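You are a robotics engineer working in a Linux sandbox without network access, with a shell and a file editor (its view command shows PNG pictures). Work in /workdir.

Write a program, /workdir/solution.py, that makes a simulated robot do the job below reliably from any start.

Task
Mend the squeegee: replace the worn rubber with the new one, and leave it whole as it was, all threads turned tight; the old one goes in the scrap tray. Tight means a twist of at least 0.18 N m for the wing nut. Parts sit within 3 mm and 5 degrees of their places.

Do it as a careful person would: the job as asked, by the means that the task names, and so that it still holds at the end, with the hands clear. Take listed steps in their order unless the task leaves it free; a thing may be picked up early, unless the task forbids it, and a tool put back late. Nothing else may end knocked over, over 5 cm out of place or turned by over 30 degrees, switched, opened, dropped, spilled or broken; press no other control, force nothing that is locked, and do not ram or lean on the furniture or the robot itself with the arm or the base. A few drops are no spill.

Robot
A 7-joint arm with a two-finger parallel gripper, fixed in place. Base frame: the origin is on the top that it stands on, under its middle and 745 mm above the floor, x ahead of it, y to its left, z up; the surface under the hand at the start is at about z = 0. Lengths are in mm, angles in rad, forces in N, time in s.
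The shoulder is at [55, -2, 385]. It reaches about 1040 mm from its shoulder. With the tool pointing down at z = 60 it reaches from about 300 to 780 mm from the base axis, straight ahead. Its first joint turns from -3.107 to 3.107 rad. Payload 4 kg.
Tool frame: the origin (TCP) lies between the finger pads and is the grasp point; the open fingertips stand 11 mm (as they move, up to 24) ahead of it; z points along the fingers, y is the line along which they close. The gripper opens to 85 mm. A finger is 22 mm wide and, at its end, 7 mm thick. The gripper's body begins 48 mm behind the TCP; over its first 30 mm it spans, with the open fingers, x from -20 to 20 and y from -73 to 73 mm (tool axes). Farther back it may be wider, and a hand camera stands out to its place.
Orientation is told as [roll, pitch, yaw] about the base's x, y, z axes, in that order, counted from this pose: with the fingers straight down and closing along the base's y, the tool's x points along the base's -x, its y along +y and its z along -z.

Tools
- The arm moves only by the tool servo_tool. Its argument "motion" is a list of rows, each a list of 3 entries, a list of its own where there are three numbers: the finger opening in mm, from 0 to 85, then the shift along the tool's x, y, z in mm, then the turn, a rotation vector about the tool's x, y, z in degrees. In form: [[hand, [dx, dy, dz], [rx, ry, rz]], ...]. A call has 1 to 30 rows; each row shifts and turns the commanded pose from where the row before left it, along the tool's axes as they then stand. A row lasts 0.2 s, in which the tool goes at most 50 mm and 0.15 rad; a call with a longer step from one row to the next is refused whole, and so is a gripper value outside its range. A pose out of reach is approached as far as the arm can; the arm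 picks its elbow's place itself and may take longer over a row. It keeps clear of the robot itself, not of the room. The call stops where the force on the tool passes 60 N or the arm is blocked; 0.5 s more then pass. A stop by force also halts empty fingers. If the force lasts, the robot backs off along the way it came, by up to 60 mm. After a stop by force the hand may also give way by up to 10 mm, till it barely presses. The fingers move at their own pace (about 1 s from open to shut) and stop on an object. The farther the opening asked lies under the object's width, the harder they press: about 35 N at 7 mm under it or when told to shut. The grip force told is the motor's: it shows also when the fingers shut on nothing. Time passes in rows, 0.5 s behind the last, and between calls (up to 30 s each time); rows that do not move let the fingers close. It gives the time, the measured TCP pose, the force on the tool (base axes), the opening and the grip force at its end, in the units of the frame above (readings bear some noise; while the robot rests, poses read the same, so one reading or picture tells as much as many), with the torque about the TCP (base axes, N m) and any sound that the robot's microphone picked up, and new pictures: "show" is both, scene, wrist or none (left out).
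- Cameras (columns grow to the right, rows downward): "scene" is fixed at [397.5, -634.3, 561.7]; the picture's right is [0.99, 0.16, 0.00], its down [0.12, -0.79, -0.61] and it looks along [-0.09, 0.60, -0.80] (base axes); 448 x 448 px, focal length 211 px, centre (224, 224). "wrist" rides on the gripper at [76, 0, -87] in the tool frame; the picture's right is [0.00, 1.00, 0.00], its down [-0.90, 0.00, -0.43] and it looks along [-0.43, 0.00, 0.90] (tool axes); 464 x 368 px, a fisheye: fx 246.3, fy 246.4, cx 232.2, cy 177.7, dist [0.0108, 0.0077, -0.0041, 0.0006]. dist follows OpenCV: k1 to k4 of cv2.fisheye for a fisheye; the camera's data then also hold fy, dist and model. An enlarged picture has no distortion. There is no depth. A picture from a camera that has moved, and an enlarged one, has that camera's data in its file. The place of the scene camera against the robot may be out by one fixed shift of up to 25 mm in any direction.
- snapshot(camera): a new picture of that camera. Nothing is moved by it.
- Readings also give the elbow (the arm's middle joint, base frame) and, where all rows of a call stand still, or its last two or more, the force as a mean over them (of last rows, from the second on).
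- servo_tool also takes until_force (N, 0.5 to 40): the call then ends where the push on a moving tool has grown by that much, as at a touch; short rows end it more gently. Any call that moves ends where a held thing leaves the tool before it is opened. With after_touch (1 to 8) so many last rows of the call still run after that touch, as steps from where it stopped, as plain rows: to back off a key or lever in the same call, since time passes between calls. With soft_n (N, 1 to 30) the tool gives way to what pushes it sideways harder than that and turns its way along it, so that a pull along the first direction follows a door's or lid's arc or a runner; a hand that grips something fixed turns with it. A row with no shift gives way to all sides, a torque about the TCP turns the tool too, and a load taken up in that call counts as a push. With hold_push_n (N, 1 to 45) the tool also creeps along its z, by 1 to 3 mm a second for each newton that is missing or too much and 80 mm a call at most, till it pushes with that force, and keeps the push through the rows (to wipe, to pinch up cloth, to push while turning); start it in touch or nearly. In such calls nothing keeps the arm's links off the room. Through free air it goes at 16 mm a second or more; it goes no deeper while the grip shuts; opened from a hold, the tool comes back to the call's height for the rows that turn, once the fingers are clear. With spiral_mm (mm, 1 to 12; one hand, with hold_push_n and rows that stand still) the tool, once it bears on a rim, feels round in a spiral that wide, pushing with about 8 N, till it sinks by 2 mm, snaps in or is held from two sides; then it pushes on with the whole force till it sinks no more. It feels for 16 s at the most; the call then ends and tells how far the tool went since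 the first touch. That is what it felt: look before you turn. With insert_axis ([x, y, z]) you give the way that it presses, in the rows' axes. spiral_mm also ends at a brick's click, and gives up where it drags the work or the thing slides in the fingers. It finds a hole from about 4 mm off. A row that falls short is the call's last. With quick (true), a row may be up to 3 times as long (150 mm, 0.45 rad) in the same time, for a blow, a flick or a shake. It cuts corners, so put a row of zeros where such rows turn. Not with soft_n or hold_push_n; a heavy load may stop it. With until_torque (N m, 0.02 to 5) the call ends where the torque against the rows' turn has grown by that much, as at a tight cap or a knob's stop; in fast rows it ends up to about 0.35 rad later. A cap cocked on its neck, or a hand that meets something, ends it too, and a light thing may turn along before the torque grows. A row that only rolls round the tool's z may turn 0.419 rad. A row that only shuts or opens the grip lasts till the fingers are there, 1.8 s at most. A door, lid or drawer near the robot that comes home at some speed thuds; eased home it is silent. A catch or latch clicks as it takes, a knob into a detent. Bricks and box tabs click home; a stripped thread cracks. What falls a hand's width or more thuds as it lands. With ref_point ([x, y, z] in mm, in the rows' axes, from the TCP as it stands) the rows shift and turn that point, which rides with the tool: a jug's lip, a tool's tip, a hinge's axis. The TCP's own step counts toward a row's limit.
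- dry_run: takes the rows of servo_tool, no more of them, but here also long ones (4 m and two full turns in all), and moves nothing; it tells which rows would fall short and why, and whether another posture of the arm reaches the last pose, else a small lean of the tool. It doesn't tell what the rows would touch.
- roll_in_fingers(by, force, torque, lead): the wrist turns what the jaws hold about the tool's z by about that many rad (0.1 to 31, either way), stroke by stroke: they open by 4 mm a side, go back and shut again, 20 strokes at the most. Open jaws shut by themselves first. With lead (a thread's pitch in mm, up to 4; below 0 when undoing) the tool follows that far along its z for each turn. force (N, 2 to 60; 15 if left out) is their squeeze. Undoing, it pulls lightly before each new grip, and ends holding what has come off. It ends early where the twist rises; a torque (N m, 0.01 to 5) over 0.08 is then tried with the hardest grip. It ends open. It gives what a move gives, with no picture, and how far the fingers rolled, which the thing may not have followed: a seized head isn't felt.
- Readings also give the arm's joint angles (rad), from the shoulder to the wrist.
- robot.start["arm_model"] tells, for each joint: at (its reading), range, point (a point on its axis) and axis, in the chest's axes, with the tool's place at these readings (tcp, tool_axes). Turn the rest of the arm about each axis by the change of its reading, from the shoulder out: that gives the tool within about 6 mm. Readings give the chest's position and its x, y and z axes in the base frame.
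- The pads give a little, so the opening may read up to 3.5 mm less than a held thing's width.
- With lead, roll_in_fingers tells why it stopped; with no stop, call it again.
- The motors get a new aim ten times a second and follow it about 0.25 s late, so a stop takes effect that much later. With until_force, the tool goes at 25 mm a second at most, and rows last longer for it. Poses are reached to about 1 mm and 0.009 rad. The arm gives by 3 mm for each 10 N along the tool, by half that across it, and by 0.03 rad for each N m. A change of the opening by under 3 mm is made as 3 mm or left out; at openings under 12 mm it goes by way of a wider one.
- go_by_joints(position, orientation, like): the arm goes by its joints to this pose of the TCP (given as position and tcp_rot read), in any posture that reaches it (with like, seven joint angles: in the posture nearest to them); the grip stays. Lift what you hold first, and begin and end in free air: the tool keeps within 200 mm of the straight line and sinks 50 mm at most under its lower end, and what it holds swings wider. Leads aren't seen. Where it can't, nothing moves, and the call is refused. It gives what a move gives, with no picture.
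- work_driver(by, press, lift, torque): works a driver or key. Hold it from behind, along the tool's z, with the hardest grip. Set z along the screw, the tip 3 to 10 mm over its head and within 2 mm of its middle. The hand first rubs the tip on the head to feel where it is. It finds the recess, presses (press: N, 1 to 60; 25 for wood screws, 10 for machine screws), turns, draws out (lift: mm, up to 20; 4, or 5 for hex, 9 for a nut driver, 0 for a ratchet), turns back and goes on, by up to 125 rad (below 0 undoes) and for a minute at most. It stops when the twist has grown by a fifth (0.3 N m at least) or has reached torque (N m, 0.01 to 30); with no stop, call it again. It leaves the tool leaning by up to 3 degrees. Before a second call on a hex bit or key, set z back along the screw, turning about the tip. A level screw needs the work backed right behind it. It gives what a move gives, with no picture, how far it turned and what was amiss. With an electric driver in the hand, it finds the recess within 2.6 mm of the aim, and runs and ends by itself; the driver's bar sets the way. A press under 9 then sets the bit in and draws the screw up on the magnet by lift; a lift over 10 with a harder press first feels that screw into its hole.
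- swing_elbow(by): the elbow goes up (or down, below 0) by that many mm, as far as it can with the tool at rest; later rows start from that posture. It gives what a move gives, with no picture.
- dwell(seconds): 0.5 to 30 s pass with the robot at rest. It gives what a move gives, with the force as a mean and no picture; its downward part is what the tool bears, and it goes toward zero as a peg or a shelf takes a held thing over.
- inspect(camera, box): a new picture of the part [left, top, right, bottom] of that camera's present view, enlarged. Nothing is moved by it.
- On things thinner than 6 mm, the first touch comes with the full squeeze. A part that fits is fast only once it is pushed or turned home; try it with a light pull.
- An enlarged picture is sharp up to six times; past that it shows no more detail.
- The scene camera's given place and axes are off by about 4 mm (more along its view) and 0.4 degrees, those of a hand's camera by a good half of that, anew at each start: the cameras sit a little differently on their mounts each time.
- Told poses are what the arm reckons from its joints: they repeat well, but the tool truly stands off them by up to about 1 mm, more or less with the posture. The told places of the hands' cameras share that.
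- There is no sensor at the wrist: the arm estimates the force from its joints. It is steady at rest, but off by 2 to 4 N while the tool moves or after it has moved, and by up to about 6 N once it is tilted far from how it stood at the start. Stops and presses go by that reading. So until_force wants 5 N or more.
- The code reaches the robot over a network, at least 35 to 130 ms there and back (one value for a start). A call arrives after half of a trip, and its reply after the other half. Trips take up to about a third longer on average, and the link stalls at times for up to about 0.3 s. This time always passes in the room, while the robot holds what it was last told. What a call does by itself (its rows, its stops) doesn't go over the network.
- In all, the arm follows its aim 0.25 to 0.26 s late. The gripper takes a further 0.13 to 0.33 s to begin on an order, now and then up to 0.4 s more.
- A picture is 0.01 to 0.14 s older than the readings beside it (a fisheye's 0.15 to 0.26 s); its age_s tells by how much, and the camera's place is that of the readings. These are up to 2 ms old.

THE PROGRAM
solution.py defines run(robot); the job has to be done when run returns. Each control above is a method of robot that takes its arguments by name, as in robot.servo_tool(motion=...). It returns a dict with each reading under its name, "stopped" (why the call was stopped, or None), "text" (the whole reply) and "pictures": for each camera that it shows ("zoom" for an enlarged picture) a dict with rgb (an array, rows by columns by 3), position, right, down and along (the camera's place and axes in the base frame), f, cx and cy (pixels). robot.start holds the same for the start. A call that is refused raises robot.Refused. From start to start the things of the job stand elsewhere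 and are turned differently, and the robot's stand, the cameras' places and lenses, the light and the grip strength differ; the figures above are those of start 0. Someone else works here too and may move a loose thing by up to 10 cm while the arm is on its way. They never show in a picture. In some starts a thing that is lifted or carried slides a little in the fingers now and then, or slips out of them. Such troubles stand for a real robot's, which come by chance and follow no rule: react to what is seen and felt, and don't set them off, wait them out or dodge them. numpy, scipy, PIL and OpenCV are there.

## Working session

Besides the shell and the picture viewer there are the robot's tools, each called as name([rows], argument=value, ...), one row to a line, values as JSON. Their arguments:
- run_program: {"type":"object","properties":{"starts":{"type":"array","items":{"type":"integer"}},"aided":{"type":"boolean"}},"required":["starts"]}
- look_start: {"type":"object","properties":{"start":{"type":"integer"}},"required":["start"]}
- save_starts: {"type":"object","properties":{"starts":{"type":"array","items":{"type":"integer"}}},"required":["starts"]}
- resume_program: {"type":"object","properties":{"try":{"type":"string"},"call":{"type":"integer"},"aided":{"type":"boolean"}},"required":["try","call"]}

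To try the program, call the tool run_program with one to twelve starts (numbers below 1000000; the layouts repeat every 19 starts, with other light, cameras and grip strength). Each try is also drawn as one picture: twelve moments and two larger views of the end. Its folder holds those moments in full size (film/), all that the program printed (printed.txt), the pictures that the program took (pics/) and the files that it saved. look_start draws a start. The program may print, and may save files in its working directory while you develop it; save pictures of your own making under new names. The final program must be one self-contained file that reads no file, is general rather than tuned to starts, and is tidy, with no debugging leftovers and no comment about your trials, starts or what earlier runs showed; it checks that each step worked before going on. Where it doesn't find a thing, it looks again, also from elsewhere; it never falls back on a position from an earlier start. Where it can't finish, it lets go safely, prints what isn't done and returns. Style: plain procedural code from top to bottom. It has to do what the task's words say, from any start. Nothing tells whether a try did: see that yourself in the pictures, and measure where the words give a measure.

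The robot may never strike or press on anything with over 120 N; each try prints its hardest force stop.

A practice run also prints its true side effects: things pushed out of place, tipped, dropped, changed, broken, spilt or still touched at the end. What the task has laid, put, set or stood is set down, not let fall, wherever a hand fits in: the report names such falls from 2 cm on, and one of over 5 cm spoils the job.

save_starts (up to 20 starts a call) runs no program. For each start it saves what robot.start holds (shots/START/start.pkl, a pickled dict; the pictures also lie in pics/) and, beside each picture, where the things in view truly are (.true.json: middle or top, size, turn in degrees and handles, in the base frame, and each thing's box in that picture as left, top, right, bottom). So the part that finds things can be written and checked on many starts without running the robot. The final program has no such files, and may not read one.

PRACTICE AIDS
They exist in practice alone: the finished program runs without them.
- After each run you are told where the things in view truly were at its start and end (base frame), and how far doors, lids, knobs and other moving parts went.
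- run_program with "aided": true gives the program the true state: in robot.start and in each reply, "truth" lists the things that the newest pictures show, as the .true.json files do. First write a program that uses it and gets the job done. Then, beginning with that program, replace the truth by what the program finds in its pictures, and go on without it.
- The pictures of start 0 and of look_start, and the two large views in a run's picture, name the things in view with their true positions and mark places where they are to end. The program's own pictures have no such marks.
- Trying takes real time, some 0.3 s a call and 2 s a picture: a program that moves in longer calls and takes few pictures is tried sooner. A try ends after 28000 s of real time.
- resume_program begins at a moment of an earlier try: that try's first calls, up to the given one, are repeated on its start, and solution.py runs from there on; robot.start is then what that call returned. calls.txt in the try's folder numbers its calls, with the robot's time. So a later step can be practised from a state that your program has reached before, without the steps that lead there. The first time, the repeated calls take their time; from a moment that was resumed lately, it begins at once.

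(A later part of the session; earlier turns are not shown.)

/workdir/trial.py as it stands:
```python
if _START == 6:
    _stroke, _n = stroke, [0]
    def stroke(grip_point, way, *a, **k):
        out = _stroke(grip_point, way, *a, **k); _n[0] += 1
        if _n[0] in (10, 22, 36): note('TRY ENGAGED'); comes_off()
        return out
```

```bash
cd /workdir && sed -n 1,420p p3.py
```

```text
# Getting about. The bench's frame is the squeegee's: x along the bar, y toward the handle and the card behind it.

bench = {}
STAND = [block((-115, 120), (-160, 160), (0, 110)), block((-20, 140), (-80, 80), (0, 450))]
KEEP_OUT, KNUCKLES = block((-160, 148), (-236, 236), (-50, 170)), [[0, y, -42] for y in (-48, 0, 48)]
JIG = [block((-138, 138), (-24, 112), (0, 16)), block((-127, -111), (12, 100), (0, 34)), block((111, 127), (12, 100), (0, 34))]
CARD = solid([[x, y, z] for x in (-320, 380) for y, z in ((120, 0), (210, 275), (450, 275), (450, 0))])
STATION = shape(solids=[*JIG, *BODY["solids"], CARD])
CARRY_HEIGHT = STUD_TOP + 6


def at(x, y, z):
    return bench["frame"] @ shift(x, y, z)


def on_bench(T):
    return np.linalg.inv(bench["frame"]) @ T


def in_work_area(T):
    x, y, _ = on_bench(T)[:3, 3]
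    return -540 < x < 500 and -350 < y < 150 and 180 < np.linalg.norm(T[:2, 3] - arm["shoulder"][:2]) < 920


def obstacles(but):
    things = [placed(thing, thing["pose"]) for thing in bench["things"] if thing is not but]
    return STAND + [planes for part in (placed(STATION, bench["frame"]), *things) for planes in part["solids"]]


def gaps(points, solids):
    """About how far the points keep from each solid."""
    return np.array([(points @ planes[:, :3].T + planes[:, 3]).max(1).min() for planes in solids])


def leeway(T):
    """How far the arm is from what it can't do: reach farther or nearer, meet its stand, or pass over its shoulder."""
    wrist = wrist_centre(T)
    reach = np.linalg.norm(wrist)
    return np.r_[714 - reach, reach - 256, gaps(apply(T, KNUCKLES), [KEEP_OUT]), np.linalg.norm(wrist - 420 * UP) - 375]


def strain(T, opening, solids):
    """What speaks against a pose of the hand: its reach, the last joint's range and things in the way."""
    points = apply(T, hand_outline(opening))
    room = min(points[:, 2].min(), gaps(points, solids).min())
    return np.maximum(4 - leeway(T), 0).sum() + 0.1 * wrist_roll(T) ** 4 + 3 * max(0.0, 1 - room)


def over(T, distance):
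    """A pose of the open hand that points at T from that distance and lies along it, as upright as may be."""
    solids, out = obstacles(None), math.atan2(*(T[:2, 3] - arm["shoulder"][:2])[::-1])
    options = [(lean, flat(T[:3, 3], out) @ turn(0, -lean, 0) @ upright(STILL, yaw_of(T) - out + side) @ shift(0, 0, -distance))
               for lean in np.arange(-6, 13) * 0.05 for side in (0, math.pi)]
    return min(options, key=lambda option: 10 * abs(option[0]) + strain(option[1], 85, solids))[1]


def load_points():
    """Points of the held thing, in the tool frame."""
    return apply(arm["load"]["hold"], arm["load"]["edges"][:, :3]) if arm["load"] else np.zeros((0, 3))


def way_to(T, hand):
    """Poses that lead up, across and down to T, no higher and no wider than the things on the way ask."""
    A, step, ways = here(), 25.0 if arm["load"] else 40.0, []
    solids, points = obstacles(arm["load"]), np.vstack([hand_outline(hand), load_points()])

    def room(P):
        return np.r_[gaps(apply(P, points), solids), leeway(P)]

    wanted = np.minimum(4, np.minimum(room(A), room(T)) - 0.5)
    for lift, bulge in sorted(itertools.product((0, 15, 35, 70, 120), (0, 30, 70, 120)), key=sum):
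        high_a, high_b = (raised(P, max(A[2, 3], T[2, 3]) + lift - P[2, 3]) for P in (A, T))
        across = route(high_a, high_b, step, bulge)
        lack = np.maximum(wanted - np.min([room(P) for P in (high_a, *across)], axis=0), 0).sum()
        if not near(high_a, high_b, 12, 0.2):
            lack += max(0.0, 32 - min(apply(P, points)[:, 2].min() for P in (high_a, *across)))
        up, down = ([] if near(P, Q, 1, 1) else line(P, Q, step) for P, Q in ((A, high_a), (high_b, T)))
        ways.append((20 * lack + lift + bulge, up + across + down))
        if lack < 0.1:
            break
    return min(ways, key=first)[1]


def travel(T, hand=None):
    """Tells whether the hand got to the pose."""
    hand = arm["hand"] if hand is None else hand
    if not run_rows(rows_through(way_to(T, hand), hand)) and not near(here(), T, 3, 0.03):
        move(T)
    return near(here(), T, 5, 0.06)


# Finding things. A thing is a shape with the pose where it was seen last.

def spot_squeegee():
    """Looks with both cameras and yields where the squeegee seems to be; between looks the hand goes elsewhere, feeling its way."""
    lookout = raised(here(), max(0.0, 350 - here()[2, 3]))
    for swing in (0.0, 0.25, -0.25, 0.5, -0.5):
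        for camera in ("scene", "wrist"):
            move(raised(turn(0, 0, swing) @ lookout, 80 if swing else 0), **({"until_force": 15} if swing else {}))
            spots = colour_spots(wide_view(camera), ORANGE)[:3]
            fits = [best_fit(WHOLE, spun(WHOLE, spot, [shift(0, -50, 0)]), look(around(spot, 200), camera), 90, 3.0, [8, 8, 12, 0, 0, 0.06])
                    for spot in spots]
            score, T = max(fits, key=first, default=(0.0, None))
            if score > 0.42:
                yield flat([*T[:2, 3], 0], yaw_of(T))


def find_squeegee():
    for guess in spot_squeegee():
        bench.update(frame=guess, things=[])
        travel(over(at(0, -30, 0) @ turn(0, 0, math.pi / 2), 280), 85)
        score, T = best_fit(WHOLE, spun(WHOLE, guess), look(around(at(0, 0, 40), 190)), 70, 3.0, [8, 8, 5, 0, 0, 0.06])
        if score > 0.45:
            bench["frame"] = flat([*T[:2, 3], 0], yaw_of(T))
            return
    raise RuntimeError("the squeegee is nowhere to be seen")


def assembly(rubber, *, bar=False, nuts=False):
    """The shape of the squeegee with these parts on it."""
    parts = [placed(rubber, shift(0, 0, PLATE))] if rubber else []
    parts += [placed(BAR, shift(0, 0, BAR_SEAT))] if bar else []
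    return joined(*parts, *([placed(hub_shape(), shift(x, 0, NUT_SEAT)) for x in STUDS] if nuts else [BODY]))


def calibrate():
    """Looks at the squeegee from four sides, which tells both where it is and how the hand's camera is mounted."""
    model, guess, views, sights = assembly(OLD_RUBBER, bar=True, nuts=True), bench["frame"], [], []
    marks = np.array([[x, 0, NUT_SEAT + HUB] for x in STUDS] + [[x, y, 40] for x in (-100, 100) for y in (-25, 12)])
    sides = [upright(at(0, 0, 125)[:3, 3], yaw_of(guess) + 0.3 + k * math.pi / 2) for k in range(4)]
    for T in sorted(sides, key=wrist_roll, reverse=present_roll() > 0):
        travel(T, 85)
        view = look(apply(guess, 1.15 * marks))
        score, seen = best_fit(model, [guess @ shift(0, 0, z) @ turn(0, 0, a) for z in (-6, 0, 6) for a in (-0.03, 0, 0.03)],
                               view, 22, 1.5, [5, 5, 5, 0.004, 0.004, 0.02], 3)
        if score > 0.45:
            views.append(view)
            sights.append(project(view, apply(seen, marks)))
    if len(views) < 3:
        raise RuntimeError("the squeegee can't be made out well enough")

    def misses(x):
        eyes["wrist"]["error"], bench["frame"] = twist(x[:6]), guess @ flat([x[6], x[7], 0], x[8])
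        errors = [(project(view, apply(bench["frame"], marks)) - sight).ravel() * 280 / view["f"] for view, sight in zip(views, sights)]
        return np.concatenate([*errors, x[:6] / [2, 2, 4, 0.004, 0.004, 0.004]])

    misses(least_squares(misses, np.zeros(9), x_scale=[1, 1, 1, 0.01, 0.01, 0.01, 1, 1, 0.01]).x)


def measure_squeegee(model):
    """The squeegee has play in its jig. Measures it anew from both ends, and checks that it looks like the model."""
    views = []
    for T in sorted((upright(at(0, 0, 115)[:3, 3], yaw_of(bench["frame"]) + side) for side in (0, math.pi)), key=wrist_roll):
        travel(T, 85)
        views.append(look(apply(bench["frame"], [[x, y, 40] for x in (-115, 115) for y in (-40, 40)])))
    score, T = polish(model, bench["frame"], views, [2.5, 2.5, 0, 0, 0, 0.015], 2.0)
    if score < 0.35:
        raise RuntimeError("the squeegee doesn't look as it should")
    bench["frame"] = T


def study(thing, guess):
    """Looks closely at the place from two sides. Gives how well the thing fits there, and its pose."""
    span, cell, distance, solids = thing["span"], thing["cell"], thing["distance"], obstacles(None)
    for _ in range(3):
        T, views = over(guess, distance), []
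        sides = [T @ shift(0, side * (25 + 0.3 * distance), 0) for side in (-1, 1)]
        for P in (min(sides, key=lambda P: strain(P, 85, solids) + 0.02 * on_bench(P)[1, 3]), T):
            travel(P, 85)
            views.append(look(around(raised(guess, 8), span + 20 * cell)))
        level = pose(STILL, guess[:3, :3])
        _, found = best_fit(thing, spun(thing, guess, [level]), views[1], 24 * cell, cell, thing["freedom"])
        score, found = at_rest(thing, *polish(thing, found, views, thing["freedom"], cell), views)
        settled = np.linalg.norm(found[:3, 3] - guess[:3, 3]) < 8 * cell and abs(found[:3, 0] @ guess[:3, 0]) > 0.96
        if settled or score < 0.5 * thing["sure"]:
            break
        guess = found
    return score, found


def at_rest(thing, score, T, views):
    """A thing that seems about level, at a height where it can rest, is taken to rest there unless that fits worse."""
    level = min(thing["levels"], key=lambda z: abs(z - T[2, 3]))
    if tilt_of(T) > 0.25 or abs(level - T[2, 3]) > 4 * thing["cell"]:
        return score, T
    resting = polish(thing, flat([*T[:2, 3], level], yaw_of(T)), views, np.multiply(thing["freedom"], [1, 1, 0, 0, 0, 1]), thing["cell"])
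    return resting if resting[0] > score - 0.07 else (score, T)


def is_other(thing, T):
    return any(other is not thing and other["name"] == thing["name"] and near(other["pose"], T, 12, 4) for other in bench["things"])


def search(thing):
    """Goes over the table piece by piece, outward from where the thing was, and yields the likely poses."""
    cell = 1.4 * thing["cell"]
    x, y, _ = on_bench(thing["pose"])[:3, 3]
    offsets = sorted(itertools.product(range(-5, 6), repeat=2), key=np.linalg.norm)
    tiles = [at(x + 85 * cell * i, y + 85 * cell * j, 0) for i, j in offsets]
    for tile in list(filter(in_work_area, tiles))[:40]:
        height = min(2 * thing["distance"], 300)
        back = max(0.0, on_bench(tile)[1, 3] - 20)
        travel(over(tile @ shift(0, -back, 0) @ turn(0, 0, math.pi / 2), height), 85)
        view = look(around(raised(tile, 20), 60 * cell + thing["span"]))
        guesses = spun(thing, tile, thing["stances"])
        fits = [refine(thing, T, [view], thing["freedom"], np.geomspace(1.3 * cell, 0.4, 7)) for T in sweep(thing, guesses, view, 50 * cell, cell, 16)]
        scored = [(agreement(thing, T, [view], 0.6), T) for T in fits if not is_other(thing, T)]
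        for score, T in sorted(scored, key=first, reverse=True)[:2]:
            if score > 0.7 * thing["sure"]:
                yield T


def find(thing):
    """Looks for the thing where it was last, and else all over the table."""
    for guess in itertools.chain([thing["pose"]], search(thing)):
        score, T = study(thing, guess)
        if score > thing["sure"] and not is_other(thing, T):
            alike_both_ways = thing.get("middle") == 0
            thing["pose"] = T @ turn(0, 0, math.pi) if alike_both_ways and T[:3, 0] @ thing["pose"][:3, 0] < 0 else T
            return thing["pose"]
    raise RuntimeError(f"{thing['name']} can't be found")


def add_thing(part, T):
    bench["things"].append(dict(part, pose=T))
    return bench["things"][-1]


def discover(part, colour):
    """Finds a thing for the first time, beginning where its colour shows."""
    travel(over(at(0, -120, 0) @ turn(0, 0, math.pi / 2), 300), 85)
    spots = (spot for camera in ("wrist", "scene") for spot in colour_spots(wide_view(camera), colour))
    thing = add_thing(part, next(filter(in_work_area, spots), at(0, -150, 0)))
    find(thing)
    return thing


def bare_place(x, y, half_x, half_y):
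    """The place nearest to the wanted one where the table is bare for so far to each side."""
    travel(over(at(x, y, 0) @ turn(0, 0, math.pi / 2), 220), 85)
    view, cell = wide_view("wrist"), 3.0
    xs, ys = np.meshgrid(np.arange(-330, 331, cell), np.arange(-330, -20, cell))
    grid = apply(bench["frame"], np.stack([xs, ys, 0 * xs], -1))
    rgb = cv2.GaussianBlur(sample(view, grid), (0, 0), 0.8)
    light = rgb.mean(2) + 20
    rough = cv2.morphologyEx(light, cv2.MORPH_GRADIENT, np.ones((3, 3))) > 0.12 * light
    busy = rough | (light < 0.55 * np.median(light)) | (colour_classes(rgb)[GREY] == 0) | ~in_picture(view, grid)
    for thing in bench["things"]:
        for px, py, _ in apply(on_bench(thing["pose"]), thing["edges"][::4, :3]):
            busy |= np.hypot(xs - px, ys - py) < 6
    crowd = cv2.boxFilter(np.pad(busy[1:-1, 1:-1], 1, constant_values=True).astype(np.float32), -1,
                          (2 * round(half_x / cell) + 1, 2 * round(half_y / cell) + 1), normalize=False, borderType=cv2.BORDER_REPLICATE)
    awkward = np.maximum(np.abs(np.linalg.norm(grid[..., :2] - arm["shoulder"][:2], axis=2) - 505) - 185, 0)
    best = np.argmin(np.hypot(xs - x, ys - y) + 15 * crowd + 5 * awkward)
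    return at(xs.flat[best], ys.flat[best], 0)


# Taking and laying down. A held thing has its pose in the tool frame as "hold".

def in_reach(T, opening):
    above = T @ shift(0, 0, -36)
    poses = way_to(above, opening)[3::4] + [above, T]
    return "would fall short" not in arm["robot"].dry_run(motion=rows_through(poses[-30:], opening))


def take(thing, grasps, widths):
    """Closes the fingers on the thing by the first grasp in reach. Tells whether they hold so much.

    A grasp is its drawback, the tool's pose in the thing's frame and the opening to come with."""
    best = sorted(grasps, key=first)[:60]
    _, grasp, opening = next((g for g in best if in_reach(thing["pose"] @ g[1], g[2])), best[0])
    T = thing["pose"] @ grasp
    if not travel(T @ shift(0, 0, -36), opening):
        return False
    move(T @ shift(0, 0, -16))
    if move(T, 2.0, until_force=7):
        move(here() @ shift(0, 0, -1))
    arm["load"], thing["hold"] = thing, np.linalg.inv(here()) @ thing["pose"]
    if near(here(), T, 6, 0.1) and widths[0] < grip(0) < widths[1]:
        thing["gripped"] = arm["reply"]["grip_width"]
        return True
    let_go(opening)
    return False


def holding():
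    """Whether the load is still between the fingers. If it isn't, the hand opens and draws back."""
    if arm["load"] and abs(arm["reply"]["grip_width"] - arm["load"]["gripped"]) > max(2.0, 0.15 * arm["load"]["gripped"]):
        thing = arm["load"]
        let_go(arm["load"]["gripped"] + 12)
        x, y, z = on_bench(thing["pose"])[:3, 3]
        level = min(z, BAR_SEAT) if abs(x) < 110 and -36 < y < 85 else 0.0
        thing["pose"] = flat([*thing["pose"][:2, 3], level], yaw_of(thing["pose"]))
    return arm["load"] is not None


def let_go(opening):
    arm["load"]["pose"], arm["load"] = here() @ arm["load"]["hold"], None
    grip(min(opening, 85))
    move(raised(here() @ shift(0, 0, -20), 25), 20)


def give_up_load():
    """Lowers the load where it is till something bears it, and lets go."""
    if holding():
        move(raised(here(), -3 - apply(here(), load_points())[:, 2].min()), 4, until_force=7)
    if holding():
        let_go(arm["load"]["gripped"] + 12)


def lift(height):
    """Raises the load straight up till its lowest point is at that height."""
    move(raised(here(), max(0.0, height - apply(here(), load_points())[:, 2].min())), 8)
    return holding()


def carry(T):
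    arrived = travel(T)
    return holding() and arrived


def lower(T, height, force):
    """Brings the tool down on T from that height till the load bears. Gives how far above T that was."""
    move(raised(T, height + 3), 12)
    move(raised(T, height))
    move(raised(T, -3), max(1.0, (height + 3) / 28), until_force=force)
    return here()[2, 3] - T[2, 3]


def check_hold(slab):
    """Measures how the slab lies in the fingers now. Tells whether it could be made out."""
    if not holding():
        return False
    squeeze = shift(0, slab["middle"], 0) @ np.diag([1, slab["gripped"] / slab["width"], 1, 1]) @ shift(0, -slab["middle"], 0)
    model, guess, freedom = placed(slab, squeeze), here() @ slab["hold"], [5, 1.5, 3, 0.03, 0.08, 0.015]
    score, T = polish(model, guess, [look(apply(guess, slab["edges"][:, :3]))], freedom, 2.5)
    if score < 0.8:
        slid = [guess @ shift(0, 0, z) @ turn(0, a, 0) for z in (-4, 0, 4) for a in np.arange(-6, 7) * 0.06]
        _, guess = best_fit(model, slid, wide_view("wrist"), 100, 2.0, freedom)
        score, T = max((score, T), polish(model, guess, [look(apply(guess, slab["edges"][:, :3]))], freedom, 2.5), key=first)
    if score > 0.6:
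        slab["hold"] = np.linalg.inv(here()) @ T
    return score > 0.6


def slab_grasps(slab, attempt):
    """Grasps across the slab, each with its drawback. Later attempts favour other places along it."""
    favoured = (0, 0, 30, -30)[attempt % 4]
    for side, lean, along, rise in itertools.product((0, math.pi), np.arange(-5, 6) * 0.08, np.arange(-75, 76, 15), (2.0, 4.5)):
        grasp = shift(along, slab["middle"], rise + 11 * abs(math.sin(lean))) @ turn(0, lean, 0)
        yield 15 * abs(lean) + abs(along - favoured) / 6 + rise, grasp @ upright([0, 0, tip_length(slab["width"] - 1)], side)


def slide_on_studs(slab, goal):
    """Feels the slab's holes onto the studs. Tells whether it went down."""
    height = STUD_TOP + 3 - goal[2, 3]
    for x, y, a in ((0, 0, 0), (1, 0, 0), (-1, 0, 0), (0, 1, 0), (0, -1, 0), (0, 0, 1), (0, 0, -1), (1, 1, 0), (-1, -1, 0), (1, -1, 0), (-1, 1, 0)):
        if not check_hold(slab):
            return False
        if lower(goal @ flat([1.3 * x, 1.3 * y, 0], 0.015 * a) @ np.linalg.inv(slab["hold"]), height, 10) < height - 12:
            return holding()
        if not lift(CARRY_HEIGHT):
            return False
    return False


def hover(slab, place):
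    return carry(raised(place, CARRY_HEIGHT - place[2, 3]) @ np.linalg.inv(slab["hold"]))


def set_down(slab, place):
    """Lays the held slab down level at the place below it. Tells whether it came to rest there."""
    check_hold(slab)
    return holding() and lower(place @ np.linalg.inv(slab["hold"]), 30, 7) < 8 and holding()


def transfer(slab, goals, attempt):
    """Takes the slab to one of the goals, or else to the spare place. Tells whether it was laid at a goal."""
    S, solids, width = find(slab), obstacles(slab), slab["width"]
    opening, spares = width + (7 if near(S, at(0, 0, 30), 12, 4) else 11), [bench["spare"] @ turn(0, 0, a) for a in (0, math.pi)]

    def easiest(places, grasp):
        return min(((strain(T @ grasp, width, solids), T) for T in places), key=first)

    starts = sorted(((cost + strain(S @ G, opening, solids), G) for cost, G in slab_grasps(slab, attempt)), key=first)[:200]
    grasps = [(cost + min(easiest(goals, G)[0], 25 + easiest(spares, G)[0]), G, opening) for cost, G in starts]
    if not take(slab, grasps, (width - 5, width + 3)) or not lift(CARRY_HEIGHT):
        return False
    (effort, goal), (_, spare) = (easiest(places, np.linalg.inv(slab["hold"])) for places in (goals, spares))
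    laid = effort < 30 and hover(slab, goal) and (slide_on_studs if near(goal, at(0, 0, 30), 12, 4) else set_down)(slab, goal)
    if laid or holding() and lift(CARRY_HEIGHT) and hover(slab, spare) and set_down(slab, spare):
        let_go(width + 6)
    give_up_load()
    return laid


# The wing nuts. The fingers take a nut by its wings, with the TCP at NUT_GRIP above its underside.

NUT_GRIP, NUT_FREE, PITCH = 36.0, 51.3, 1.0


def on_stud(N):
    x, y, z = on_bench(N)[:3, 3]
    return tilt_of(N) < 0.3 and z > NUT_SEAT - 3 and min(math.hypot(x - stud, y) for stud in STUDS) < 3.5


def take_by_wings(nut, level):
    nut["pose"] = flat([*nut["pose"][:2, 3], level], yaw_of(nut["pose"]))
    grasps = [upright([0, 0, NUT_GRIP], side) for side in (0, math.pi)]
    return take(nut, [(abs(wrist_roll(nut["pose"] @ G)), G, 16) for G in grasps], (2.0, 6.0))


def stroke(grip_point, way, pace=0.4, **options):
    """One stroke on a nut, undoing (way 1) or doing up (-1), after a new grip if the wrist needs one.

    The grip point follows the thread. Gives the reason of a stop, or None."""
    if way * present_roll() > 0.6:
        stop = run_rows([[42.0, STILL, STILL], *roll_rows(-way * math.pi, 0, 42)])
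        stop = stop or run_rows([*rows_through([upright(grip_point, lean_and_yaw(here())[1])], 42), [42.0, STILL, STILL], [0.0, STILL, STILL]])
```

```bash
cd /workdir && sed -n 421,1000p p3.py; cat devlog.py
```

```text
        if stop or not on_wings():
            return stop or "no grip"
    before, arm["slack"] = present_roll(), arm["reply"]["wrist_torque"][2]
    angle = way * math.pi / 2 - before
    stop = run_rows(roll_rows(angle, angle * PITCH / (2 * math.pi), 0, pace), **options)
    grip_point[2] = max(grip_point[2] + (present_roll() - before) * PITCH / (2 * math.pi), NUT_SEAT + NUT_GRIP)
    return stop


def on_wings():
    return 2.0 < arm["reply"]["grip_width"] < 6.5


def sight_stud(nut, seat):
    """With the nut in the fingers near the stud: how well the nut fits, its pose, and the same for the stud."""
    view = look(np.vstack([apply(here(), load_points()), around(seat, 8)]))
    nut_score, N = polish(NUT, here() @ nut["hold"], [view], [1.5, 1.0, 0, 0, 0, 0], 1.0)
    beside = dict(view, hidden=view["hidden"] + placed(NUT, N)["solids"])
    return (nut_score, N, *polish(STUD, seat, [beside], [2, 2, 0, 0, 0, 0], 1.2))


def comes_off():
    """Raises the held nut a little and leads it along the bar. If the stud still holds it, it goes back."""
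    engaged = here()
    move(raised(engaged, 4.5))
    if move(shift(*(14 * bench["frame"][:3, 0])) @ here(), 2, until_force=9):
        move(engaged, 2)
        return False
    return True


def unscrew(nut):
    """Takes the nut off its stud. Tells whether it is free and in the fingers."""
    if not take_by_wings(nut, nut["pose"][2, 3]):
        return False
    grip_point = nut["pose"][:3, 3] + NUT_GRIP * UP
    for enough in NUT_FREE + NUT_GRIP + PITCH * np.array([0.7, 2.2]):
        while grip_point[2] < enough and on_wings() and not stroke(grip_point, 1):
            pass
        if grip_point[2] < enough or not on_wings():
            break
        nut["hold"] = np.linalg.inv(upright([0, 0, here()[2, 3] - NUT_FREE], 0))
        if comes_off():
            return lift(CARRY_HEIGHT + 6)
    let_go(42)
    return False


def nut_grasps():
    """Grasps on the wings' faces or across their tips, from above or from any side, each with its drawback and opening."""
    for quarter, angle in itertools.product(range(4), np.arange(20) * 0.1):
        tips = quarter % 2
        grasp = flat([0, 0, 12], quarter * math.pi / 2) @ turn(0, angle, 0) @ upright([0, 0, 20 if tips else 24], 0)
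        yield 6 * angle + 5 * tips, grasp, 46 if tips else 16


def pick_up_nut(nut, attempt):
    """Takes a loose nut however it lies."""
    solids, grasps = obstacles(nut), []
    for cost, G, opening in nut_grasps():
        T = nut["pose"] @ G
        grasps.append((cost + 60 * max(0.0, math.pi - tilt_of(T) - 0.45) + 3 * strain(T, opening, solids), G, opening))
    return take(nut, sorted(grasps, key=first)[attempt // 2:], (2.0, 40.0)) and lift(nut["pose"][2, 3] + 20)


def stand_nut(nut, place):
    """Sets the held nut down as upright as the hand can lean."""
    lean, solids, options = min(math.pi - tilt_of(nut["hold"]), 1.08), obstacles(nut), []
    for yaw in np.arange(12) * math.pi / 6:
        T = flat(STILL, yaw_of(bench["frame"]) + yaw) @ turn(0, lean, 0) @ upright(STILL, 0)
        points = apply(T, load_points())
        T[:3, 3] = place[:3, 3] - [*points[:, :2].mean(0), points[:, 2].min()]
        options.append((strain(T, nut["gripped"] + 12, solids) + 3 * lean * abs(wrist_roll(T)) + abs(wrist_roll(T) - present_roll()), T))
    T = min(options, key=first)[1]
    if carry(raised(T, 34)) and lower(T, 6 + 6 * lean, 6) < 10 and holding():
        let_go(nut["gripped"] + 14)
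        nut["pose"] = flat(place[:3, 3], yaw_of(nut["pose"]))
    give_up_load()


def park_nut(nut):
    """Sees to it that the nut stands free on the table, wherever it is now."""
    for attempt in range(8):
        N = find(nut)
        x, y, z = on_bench(N)[:3, 3]
        if tilt_of(N) < 0.15 and abs(z) < 3 and not (abs(x) < 165 and y > -70):
            return
        room = 24 if tilt_of(N) < 0.5 else 45
        place = bare_place(*nut["parking"], room, room)
        if unscrew(nut) if on_stud(find(nut)) else pick_up_nut(nut, attempt):
            stand_nut(nut, place)
    raise RuntimeError("a wing nut can't be set aside")


def set_on_stud(nut, seat):
    """Takes the standing nut and sets it on the stud's tip. Gives the point to turn it about, or None."""
    place = nut["pose"]
    if not take_by_wings(nut, 0.0):
        return None
    nut["hold"] = np.linalg.inv(upright([0, 0, here()[2, 3]], 0))
    T = upright(seat[:3, 3] + (NUT_FREE - NUT_SEAT + NUT_GRIP) * UP, 0)
    T = upright(T[:3, 3], bearing(T) + 1.5 * math.pi)
    if lift(CARRY_HEIGHT) and carry(raised(T, 9) @ shift(-18, 0, 0)):
        nut_score, N, stud_score, S = sight_stud(nut, seat)
        if nut_score > 0.55 and stud_score > 0.4 and near(N, here() @ nut["hold"], 1.8, 1):
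            aim = shift(*(S[:2, 3] - N[:2, 3]), NUT_FREE - N[2, 3]) @ here()
            move(raised(aim, 9))
            if lower(aim, 4, 6) < 3 and holding():
                return np.r_[aim[:2, 3], NUT_FREE + NUT_GRIP]
    if holding() and lift(CARRY_HEIGHT):
        stand_nut(nut, place)
    return None


def screw_down(grip_point):
    """Turns the held nut down its stud. Tells whether it came tight, by the twist that it bears."""
    lags = 0
    for _ in range(20):
        stop = stroke(grip_point, -1, 0.4 if grip_point[2] > NUT_SEAT + NUT_GRIP + 1.8 else 0.15, until_torque=0.3)
        if arm["reply"]["grip_width"] > 6.5 and lags < 2:
            lags, grip_point[2] = lags + 1, grip_point[2] + 2
            grip(18)
            move(raised(here(), 2))
            grip(0)
        if not on_wings():
            return False
        for _ in range(5 if stop else 0):
            run_rows(roll_rows(-0.04, 0, 0))
            if arm["reply"]["wrist_torque"][2] - arm["slack"] > 0.32:
                return True
    return False


# The steps of the job.

def park_bar(bar):
    for attempt in range(6):
        place = bare_place(95, -175, 125, 32)
        transfer(bar, [place], attempt)
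        B = on_bench(find(bar))
        if B[2, 3] < 4 and tilt_of(B) < 0.08 and apply(B, bar["edges"][:, :3])[:, 1].max() < -50:
            return
    raise RuntimeError("the clamp bar can't be set aside")


def scrap(rubber, tray):
    for attempt in range(6):
        T = find(tray)
        laid = transfer(rubber, [T @ turn(0, 0, a) @ shift(0, -rubber["middle"], TRAY_FLOOR) for a in (0, math.pi)], attempt)
        outline = apply(np.linalg.inv(find(tray)) @ find(rubber), rubber["edges"][:, :3])
        if np.all(np.abs(outline) < [135, 55, 22]) and (laid or attempt > 1):
            return
    raise RuntimeError("the worn rubber doesn't get into the tray")


def fit_slab(slab, level, below):
    for attempt in range(6):
        transfer(slab, [at(0, 0, level)], attempt)
        if near(find(slab), at(0, 0, level), 3.5, 0.06):
            return
        if not near(slab["pose"], at(0, 0, level), 150, 4):
            measure_squeegee(below)
    raise RuntimeError(f"{slab['name']} doesn't go onto the studs")


def fit_nut(nut, x):
    for _ in range(7):
        park_nut(nut)
        grip_point = set_on_stud(nut, at(x, 0, NUT_SEAT))
        if grip_point is not None:
            tight = screw_down(grip_point)
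            let_go(42)
            N = find(nut)
            if tight and on_stud(N) and N[2, 3] < NUT_SEAT + 2:
                return
    raise RuntimeError("a wing nut doesn't come tight")


def mend(left):
    """Does the job; strikes each step off the list when it is done."""
    find_squeegee()
    calibrate()
    old, bar = add_thing(OLD_RUBBER, at(0, 0, PLATE)), add_thing(BAR, at(0, 0, BAR_SEAT))
    nuts = [add_thing(dict(NUT, parking=(100 + 0.75 * x, -105)), at(x, 0, NUT_SEAT)) for x in STUDS]
    tray, new = discover(TRAY, RED), discover(NEW_RUBBER, GREEN)
    for nut in nuts:
        park_nut(nut)
    left.pop(0)
    bench["spare"] = bare_place(-90, -170, 125, 50)
    park_bar(bar)
    left.pop(0)
    scrap(old, tray)
    left.pop(0)
    for slab, level, below in ((new, PLATE, assembly(None)), (bar, BAR_SEAT, assembly(NEW_RUBBER))):
        bench["spare"] = bare_place(-90, -170, 125, 50)
        measure_squeegee(below)
        fit_slab(slab, level, below)
        left.pop(0)
    for nut, x in zip(nuts, STUDS):
        fit_nut(nut, x)
        left.pop(0)
    measure_squeegee(assembly(NEW_RUBBER, bar=True, nuts=True))
    left.pop(0)


def run(robot):
    begin(robot)
    set_up_cameras(robot.start["pictures"])
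    left = ["take off the wing nuts", "take off the clamp bar", "put the worn rubber in the tray", "fit the new rubber",
            "fit the clamp bar", "tighten the first nut", "tighten the second nut", "tighten the third nut", "check the squeegee"]
    try:
        mend(left)
        print("The squeegee is mended.")
    except (RuntimeError, robot.Refused) as trouble:
        print(f"Stopped, because {trouble}. Not done: {', '.join(left)}.")
        give_up_load()
    move(raised(here(), max(0.0, 220 - here()[2, 3])))


import pickle as _pickle, os as _os, traceback as _tb, time as _time
class _Logged:
    def __init__(self, robot):
        self._r = robot; self.start = robot.start; self.Refused = robot.Refused; self.log = [('start', {}, robot.start)]
    def __getattr__(self, name):
        f = getattr(self._r, name)
        def call(**kw):
            r = f(**kw)
            self.log.append((name, kw, r))
            if name == 'servo_tool':
                odd = [l for l in r['text'].split('\n') if ('sound' in l or 'heard' in l or 'reach' in l or 'short' in l) and not l.startswith('stopped')]
                odd = [l.replace('out of reach, approached as far as the arm can', 'REACH').replace('(1 is at the shoulder)', '') for l in odd]
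                if r['stopped'] or odd: note('   STOP', (r['stopped'] or '').split(';')[0].replace('stopped in ', '').replace('the force on the tool changed by as much as was asked', 'touch'), odd, _short(r))
            return r
        return call
_LOG, _ROBOT, _FITS, _DEPTH = [], [], [], [0]
_START = int(_os.getcwd().split('start')[-1]) if 'start' in _os.getcwd() else -1
def _short(r):
    return 'p %s F %s Tz %s w %s j %s' % (r['position'], r['contact_force'], r['wrist_torque'][2], r['grip_width'], np.round(r['joint angles'], 1).tolist())
def _fmt(x):
    if isinstance(x, np.ndarray) and x.shape == (4, 4):
        T = on_bench(x) if 'frame' in bench else x
        return '<%.1f %.1f %.1f y%.1f t%.1f>' % (*T[:3, 3], math.degrees(yaw_of(T)), math.degrees(tilt_of(T)))
    if isinstance(x, dict): return x.get('name', 'model' if 'edges' in x else 'view')
    if isinstance(x, (tuple, list)): return '(' + ' '.join(_fmt(y) for y in x[:6]) + ')'
    if isinstance(x, (np.ndarray, float)): return str(np.round(x, 2).tolist())
    return str(x)[:150]
def note(*a):
    _LOG.append('%d %.0f ' % (len(_ROBOT[0].log) - 1, arm.get('reply', {}).get('clock', 0)) + ' ' * _DEPTH[0] + ' '.join(_fmt(x) for x in a))
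    with open('notes.txt', 'a') as f: f.write(_LOG[-1] + '\n')
_NAMES = {'the clamp bar': 'clamp bar', 'the new rubber': 'new rubber', 'the worn rubber': 'worn rubber', 'a wing nut': 'wing nut', 'the scrap tray': 'scrap tray'}
def _true(thing, T):
    tr = next((r['truth'] for n, _, r in _ROBOT[0].log[::-1] if r.get('truth')), None)
    c = [x for x in tr or [] if x['name'] == _NAMES[thing['name']]]
    if not c: return ''
    mid = apply(T, (thing['edges'][:, :3].max(0) * [1, 1, 1] + thing['edges'][:, :3].min(0) * [1, 1, 0]) / 2)
    n = min(c, key=lambda x: np.linalg.norm(x['centre'] - mid))
    return 'err %s yaw %.0f tilt %s' % (np.round(mid - n['centre'], 1).tolist(), (math.degrees(yaw_of(T)) - n['yaw'] + 90) % 180 - 90, n.get('tilt'))
def _wrap(name, before=False, extra=None, when=None):
    f = globals()[name]
    def g(*a, **k):
        if before: note('>', name, *a)
        _DEPTH[0] += 1
        try: out = f(*a, **k)
        finally: _DEPTH[0] -= 1
        if when is None or when(a, out): note(name, *([] if before else a[:1]), '=', out, *([extra(a, out)] if extra else []))
        return out
    globals()[name] = g
_make_view = make_view
def make_view(picture, camera):
    v = _make_view(picture, camera); v['call'] = len(_ROBOT[0].log) - 1; return v
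_polish = polish
def polish(part, T, views, freedom, reach):
    out = _polish(part, T, views, freedom, reach)
    _FITS.append(dict(part=part.get('name') or {k: part[k] for k in ('edges', 'faces', 'solids')}, guess=T, q=out[0], T=out[1], calls=[v['call'] for v in views], error=eyes['wrist']['error'], frame=bench.get('frame')))
    return out
_st = lambda a, o: _short(arm['reply'])
_wrap('best_fit', when=lambda a, o: 'name' not in a[0])
_wrap('study', extra=lambda a, o: _true(a[0], o[1]))
_wrap('calibrate', extra=lambda a, o: (untwist(eyes['wrist']['error']) * [1, 1, 1, 57, 57, 57], bench['frame'][:2, 3], math.degrees(yaw_of(bench['frame']))))
_wrap('measure_squeegee', extra=lambda a, o: (_FITS[-1]['q'], bench['frame'][:2, 3], math.degrees(yaw_of(bench['frame']))))
_wrap('travel', when=lambda a, o: not o, extra=_st)
_wrap('check_hold', extra=lambda a, o: (_FITS[-1]['q'], untwist(np.linalg.inv(_FITS[-1]['guess']) @ _FITS[-1]['T']) * [1, 1, 1, 57, 57, 57], _true(a[0], here() @ a[0]['hold'])))
_wrap('take', extra=lambda a, o: (np.linalg.inv(a[0]['hold'])[:3, 3], 'lean', math.pi - tilt_of(a[0]['hold']), 'roll', present_roll(), _short(arm['reply'])) if 'hold' in a[0] else '')
_wrap('in_reach', when=lambda a, o: not o)
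_wrap('comes_off', extra=_st)
_way_to = way_to
def way_to(T, hand):
    if arm['reply']['clock'] > _LIMIT[0]: _LIMIT[0] = 1e9; raise RuntimeError('dev limit')
    out = _way_to(T, hand); top = max(P[2, 3] for P in out) - max(here()[2, 3], T[2, 3])
    if top > 40 or (arm['load'] and top > 1): note('   lifted way', top, len(out), T)
    j = arm['reply']['joint angles']
    if j[1] < 0.1 or j[5] < 0 or abs(j[2]) > 1.9: note('   POSTURE', np.round(j, 1))
    return out
_LIMIT = [1900]
_wrap('sight_stud', extra=lambda a, o: ('in hand', untwist(np.linalg.inv(here() @ a[0]['hold']) @ o[1])[:2], _true(a[0], o[1])))
_wrap('stroke', extra=_st)
for _n in ('lower', 'screw_down'): _wrap(_n, extra=_st)
for _n in ('bare_place', 'slide_on_studs', 'set_down', 'set_on_stud', 'unscrew', 'pick_up_nut'): _wrap(_n)
for _n in ('transfer', 'park_nut', 'fit_nut', 'stand_nut', 'discover'): _wrap(_n, before=True)
_holding = holding
def holding():
    had = arm['load']; out = _holding()
    if had and not out: note('LOST', had, had['pose'])
    return out
_search = search
def search(thing):
    note('SEARCH', thing, thing['pose'])
    for T in _search(thing):
        note('candidate', T); yield T
if _os.path.exists('/workdir/trial.py'): exec(open('/workdir/trial.py').read())
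_run = run
def run(robot):
    lr = _Logged(robot); _ROBOT[:] = [lr]
    try:
        _run(lr)
    except Exception:
        _LOG.append(_tb.format_exc()); open('notes.txt', 'a').write(_LOG[-1]); raise
    finally:
        for n, kw, r in lr.log:
            for p in r.get('pictures', {}).values(): p['rgb'] = cv2.imencode('.png', p['rgb'])[1] if p['rgb'].ndim == 3 else p['rgb']
        with open('log.pkl', 'wb') as f: _pickle.dump(lr.log, f)
        with open('fits.pkl', 'wb') as f: _pickle.dump(_FITS, f)
```

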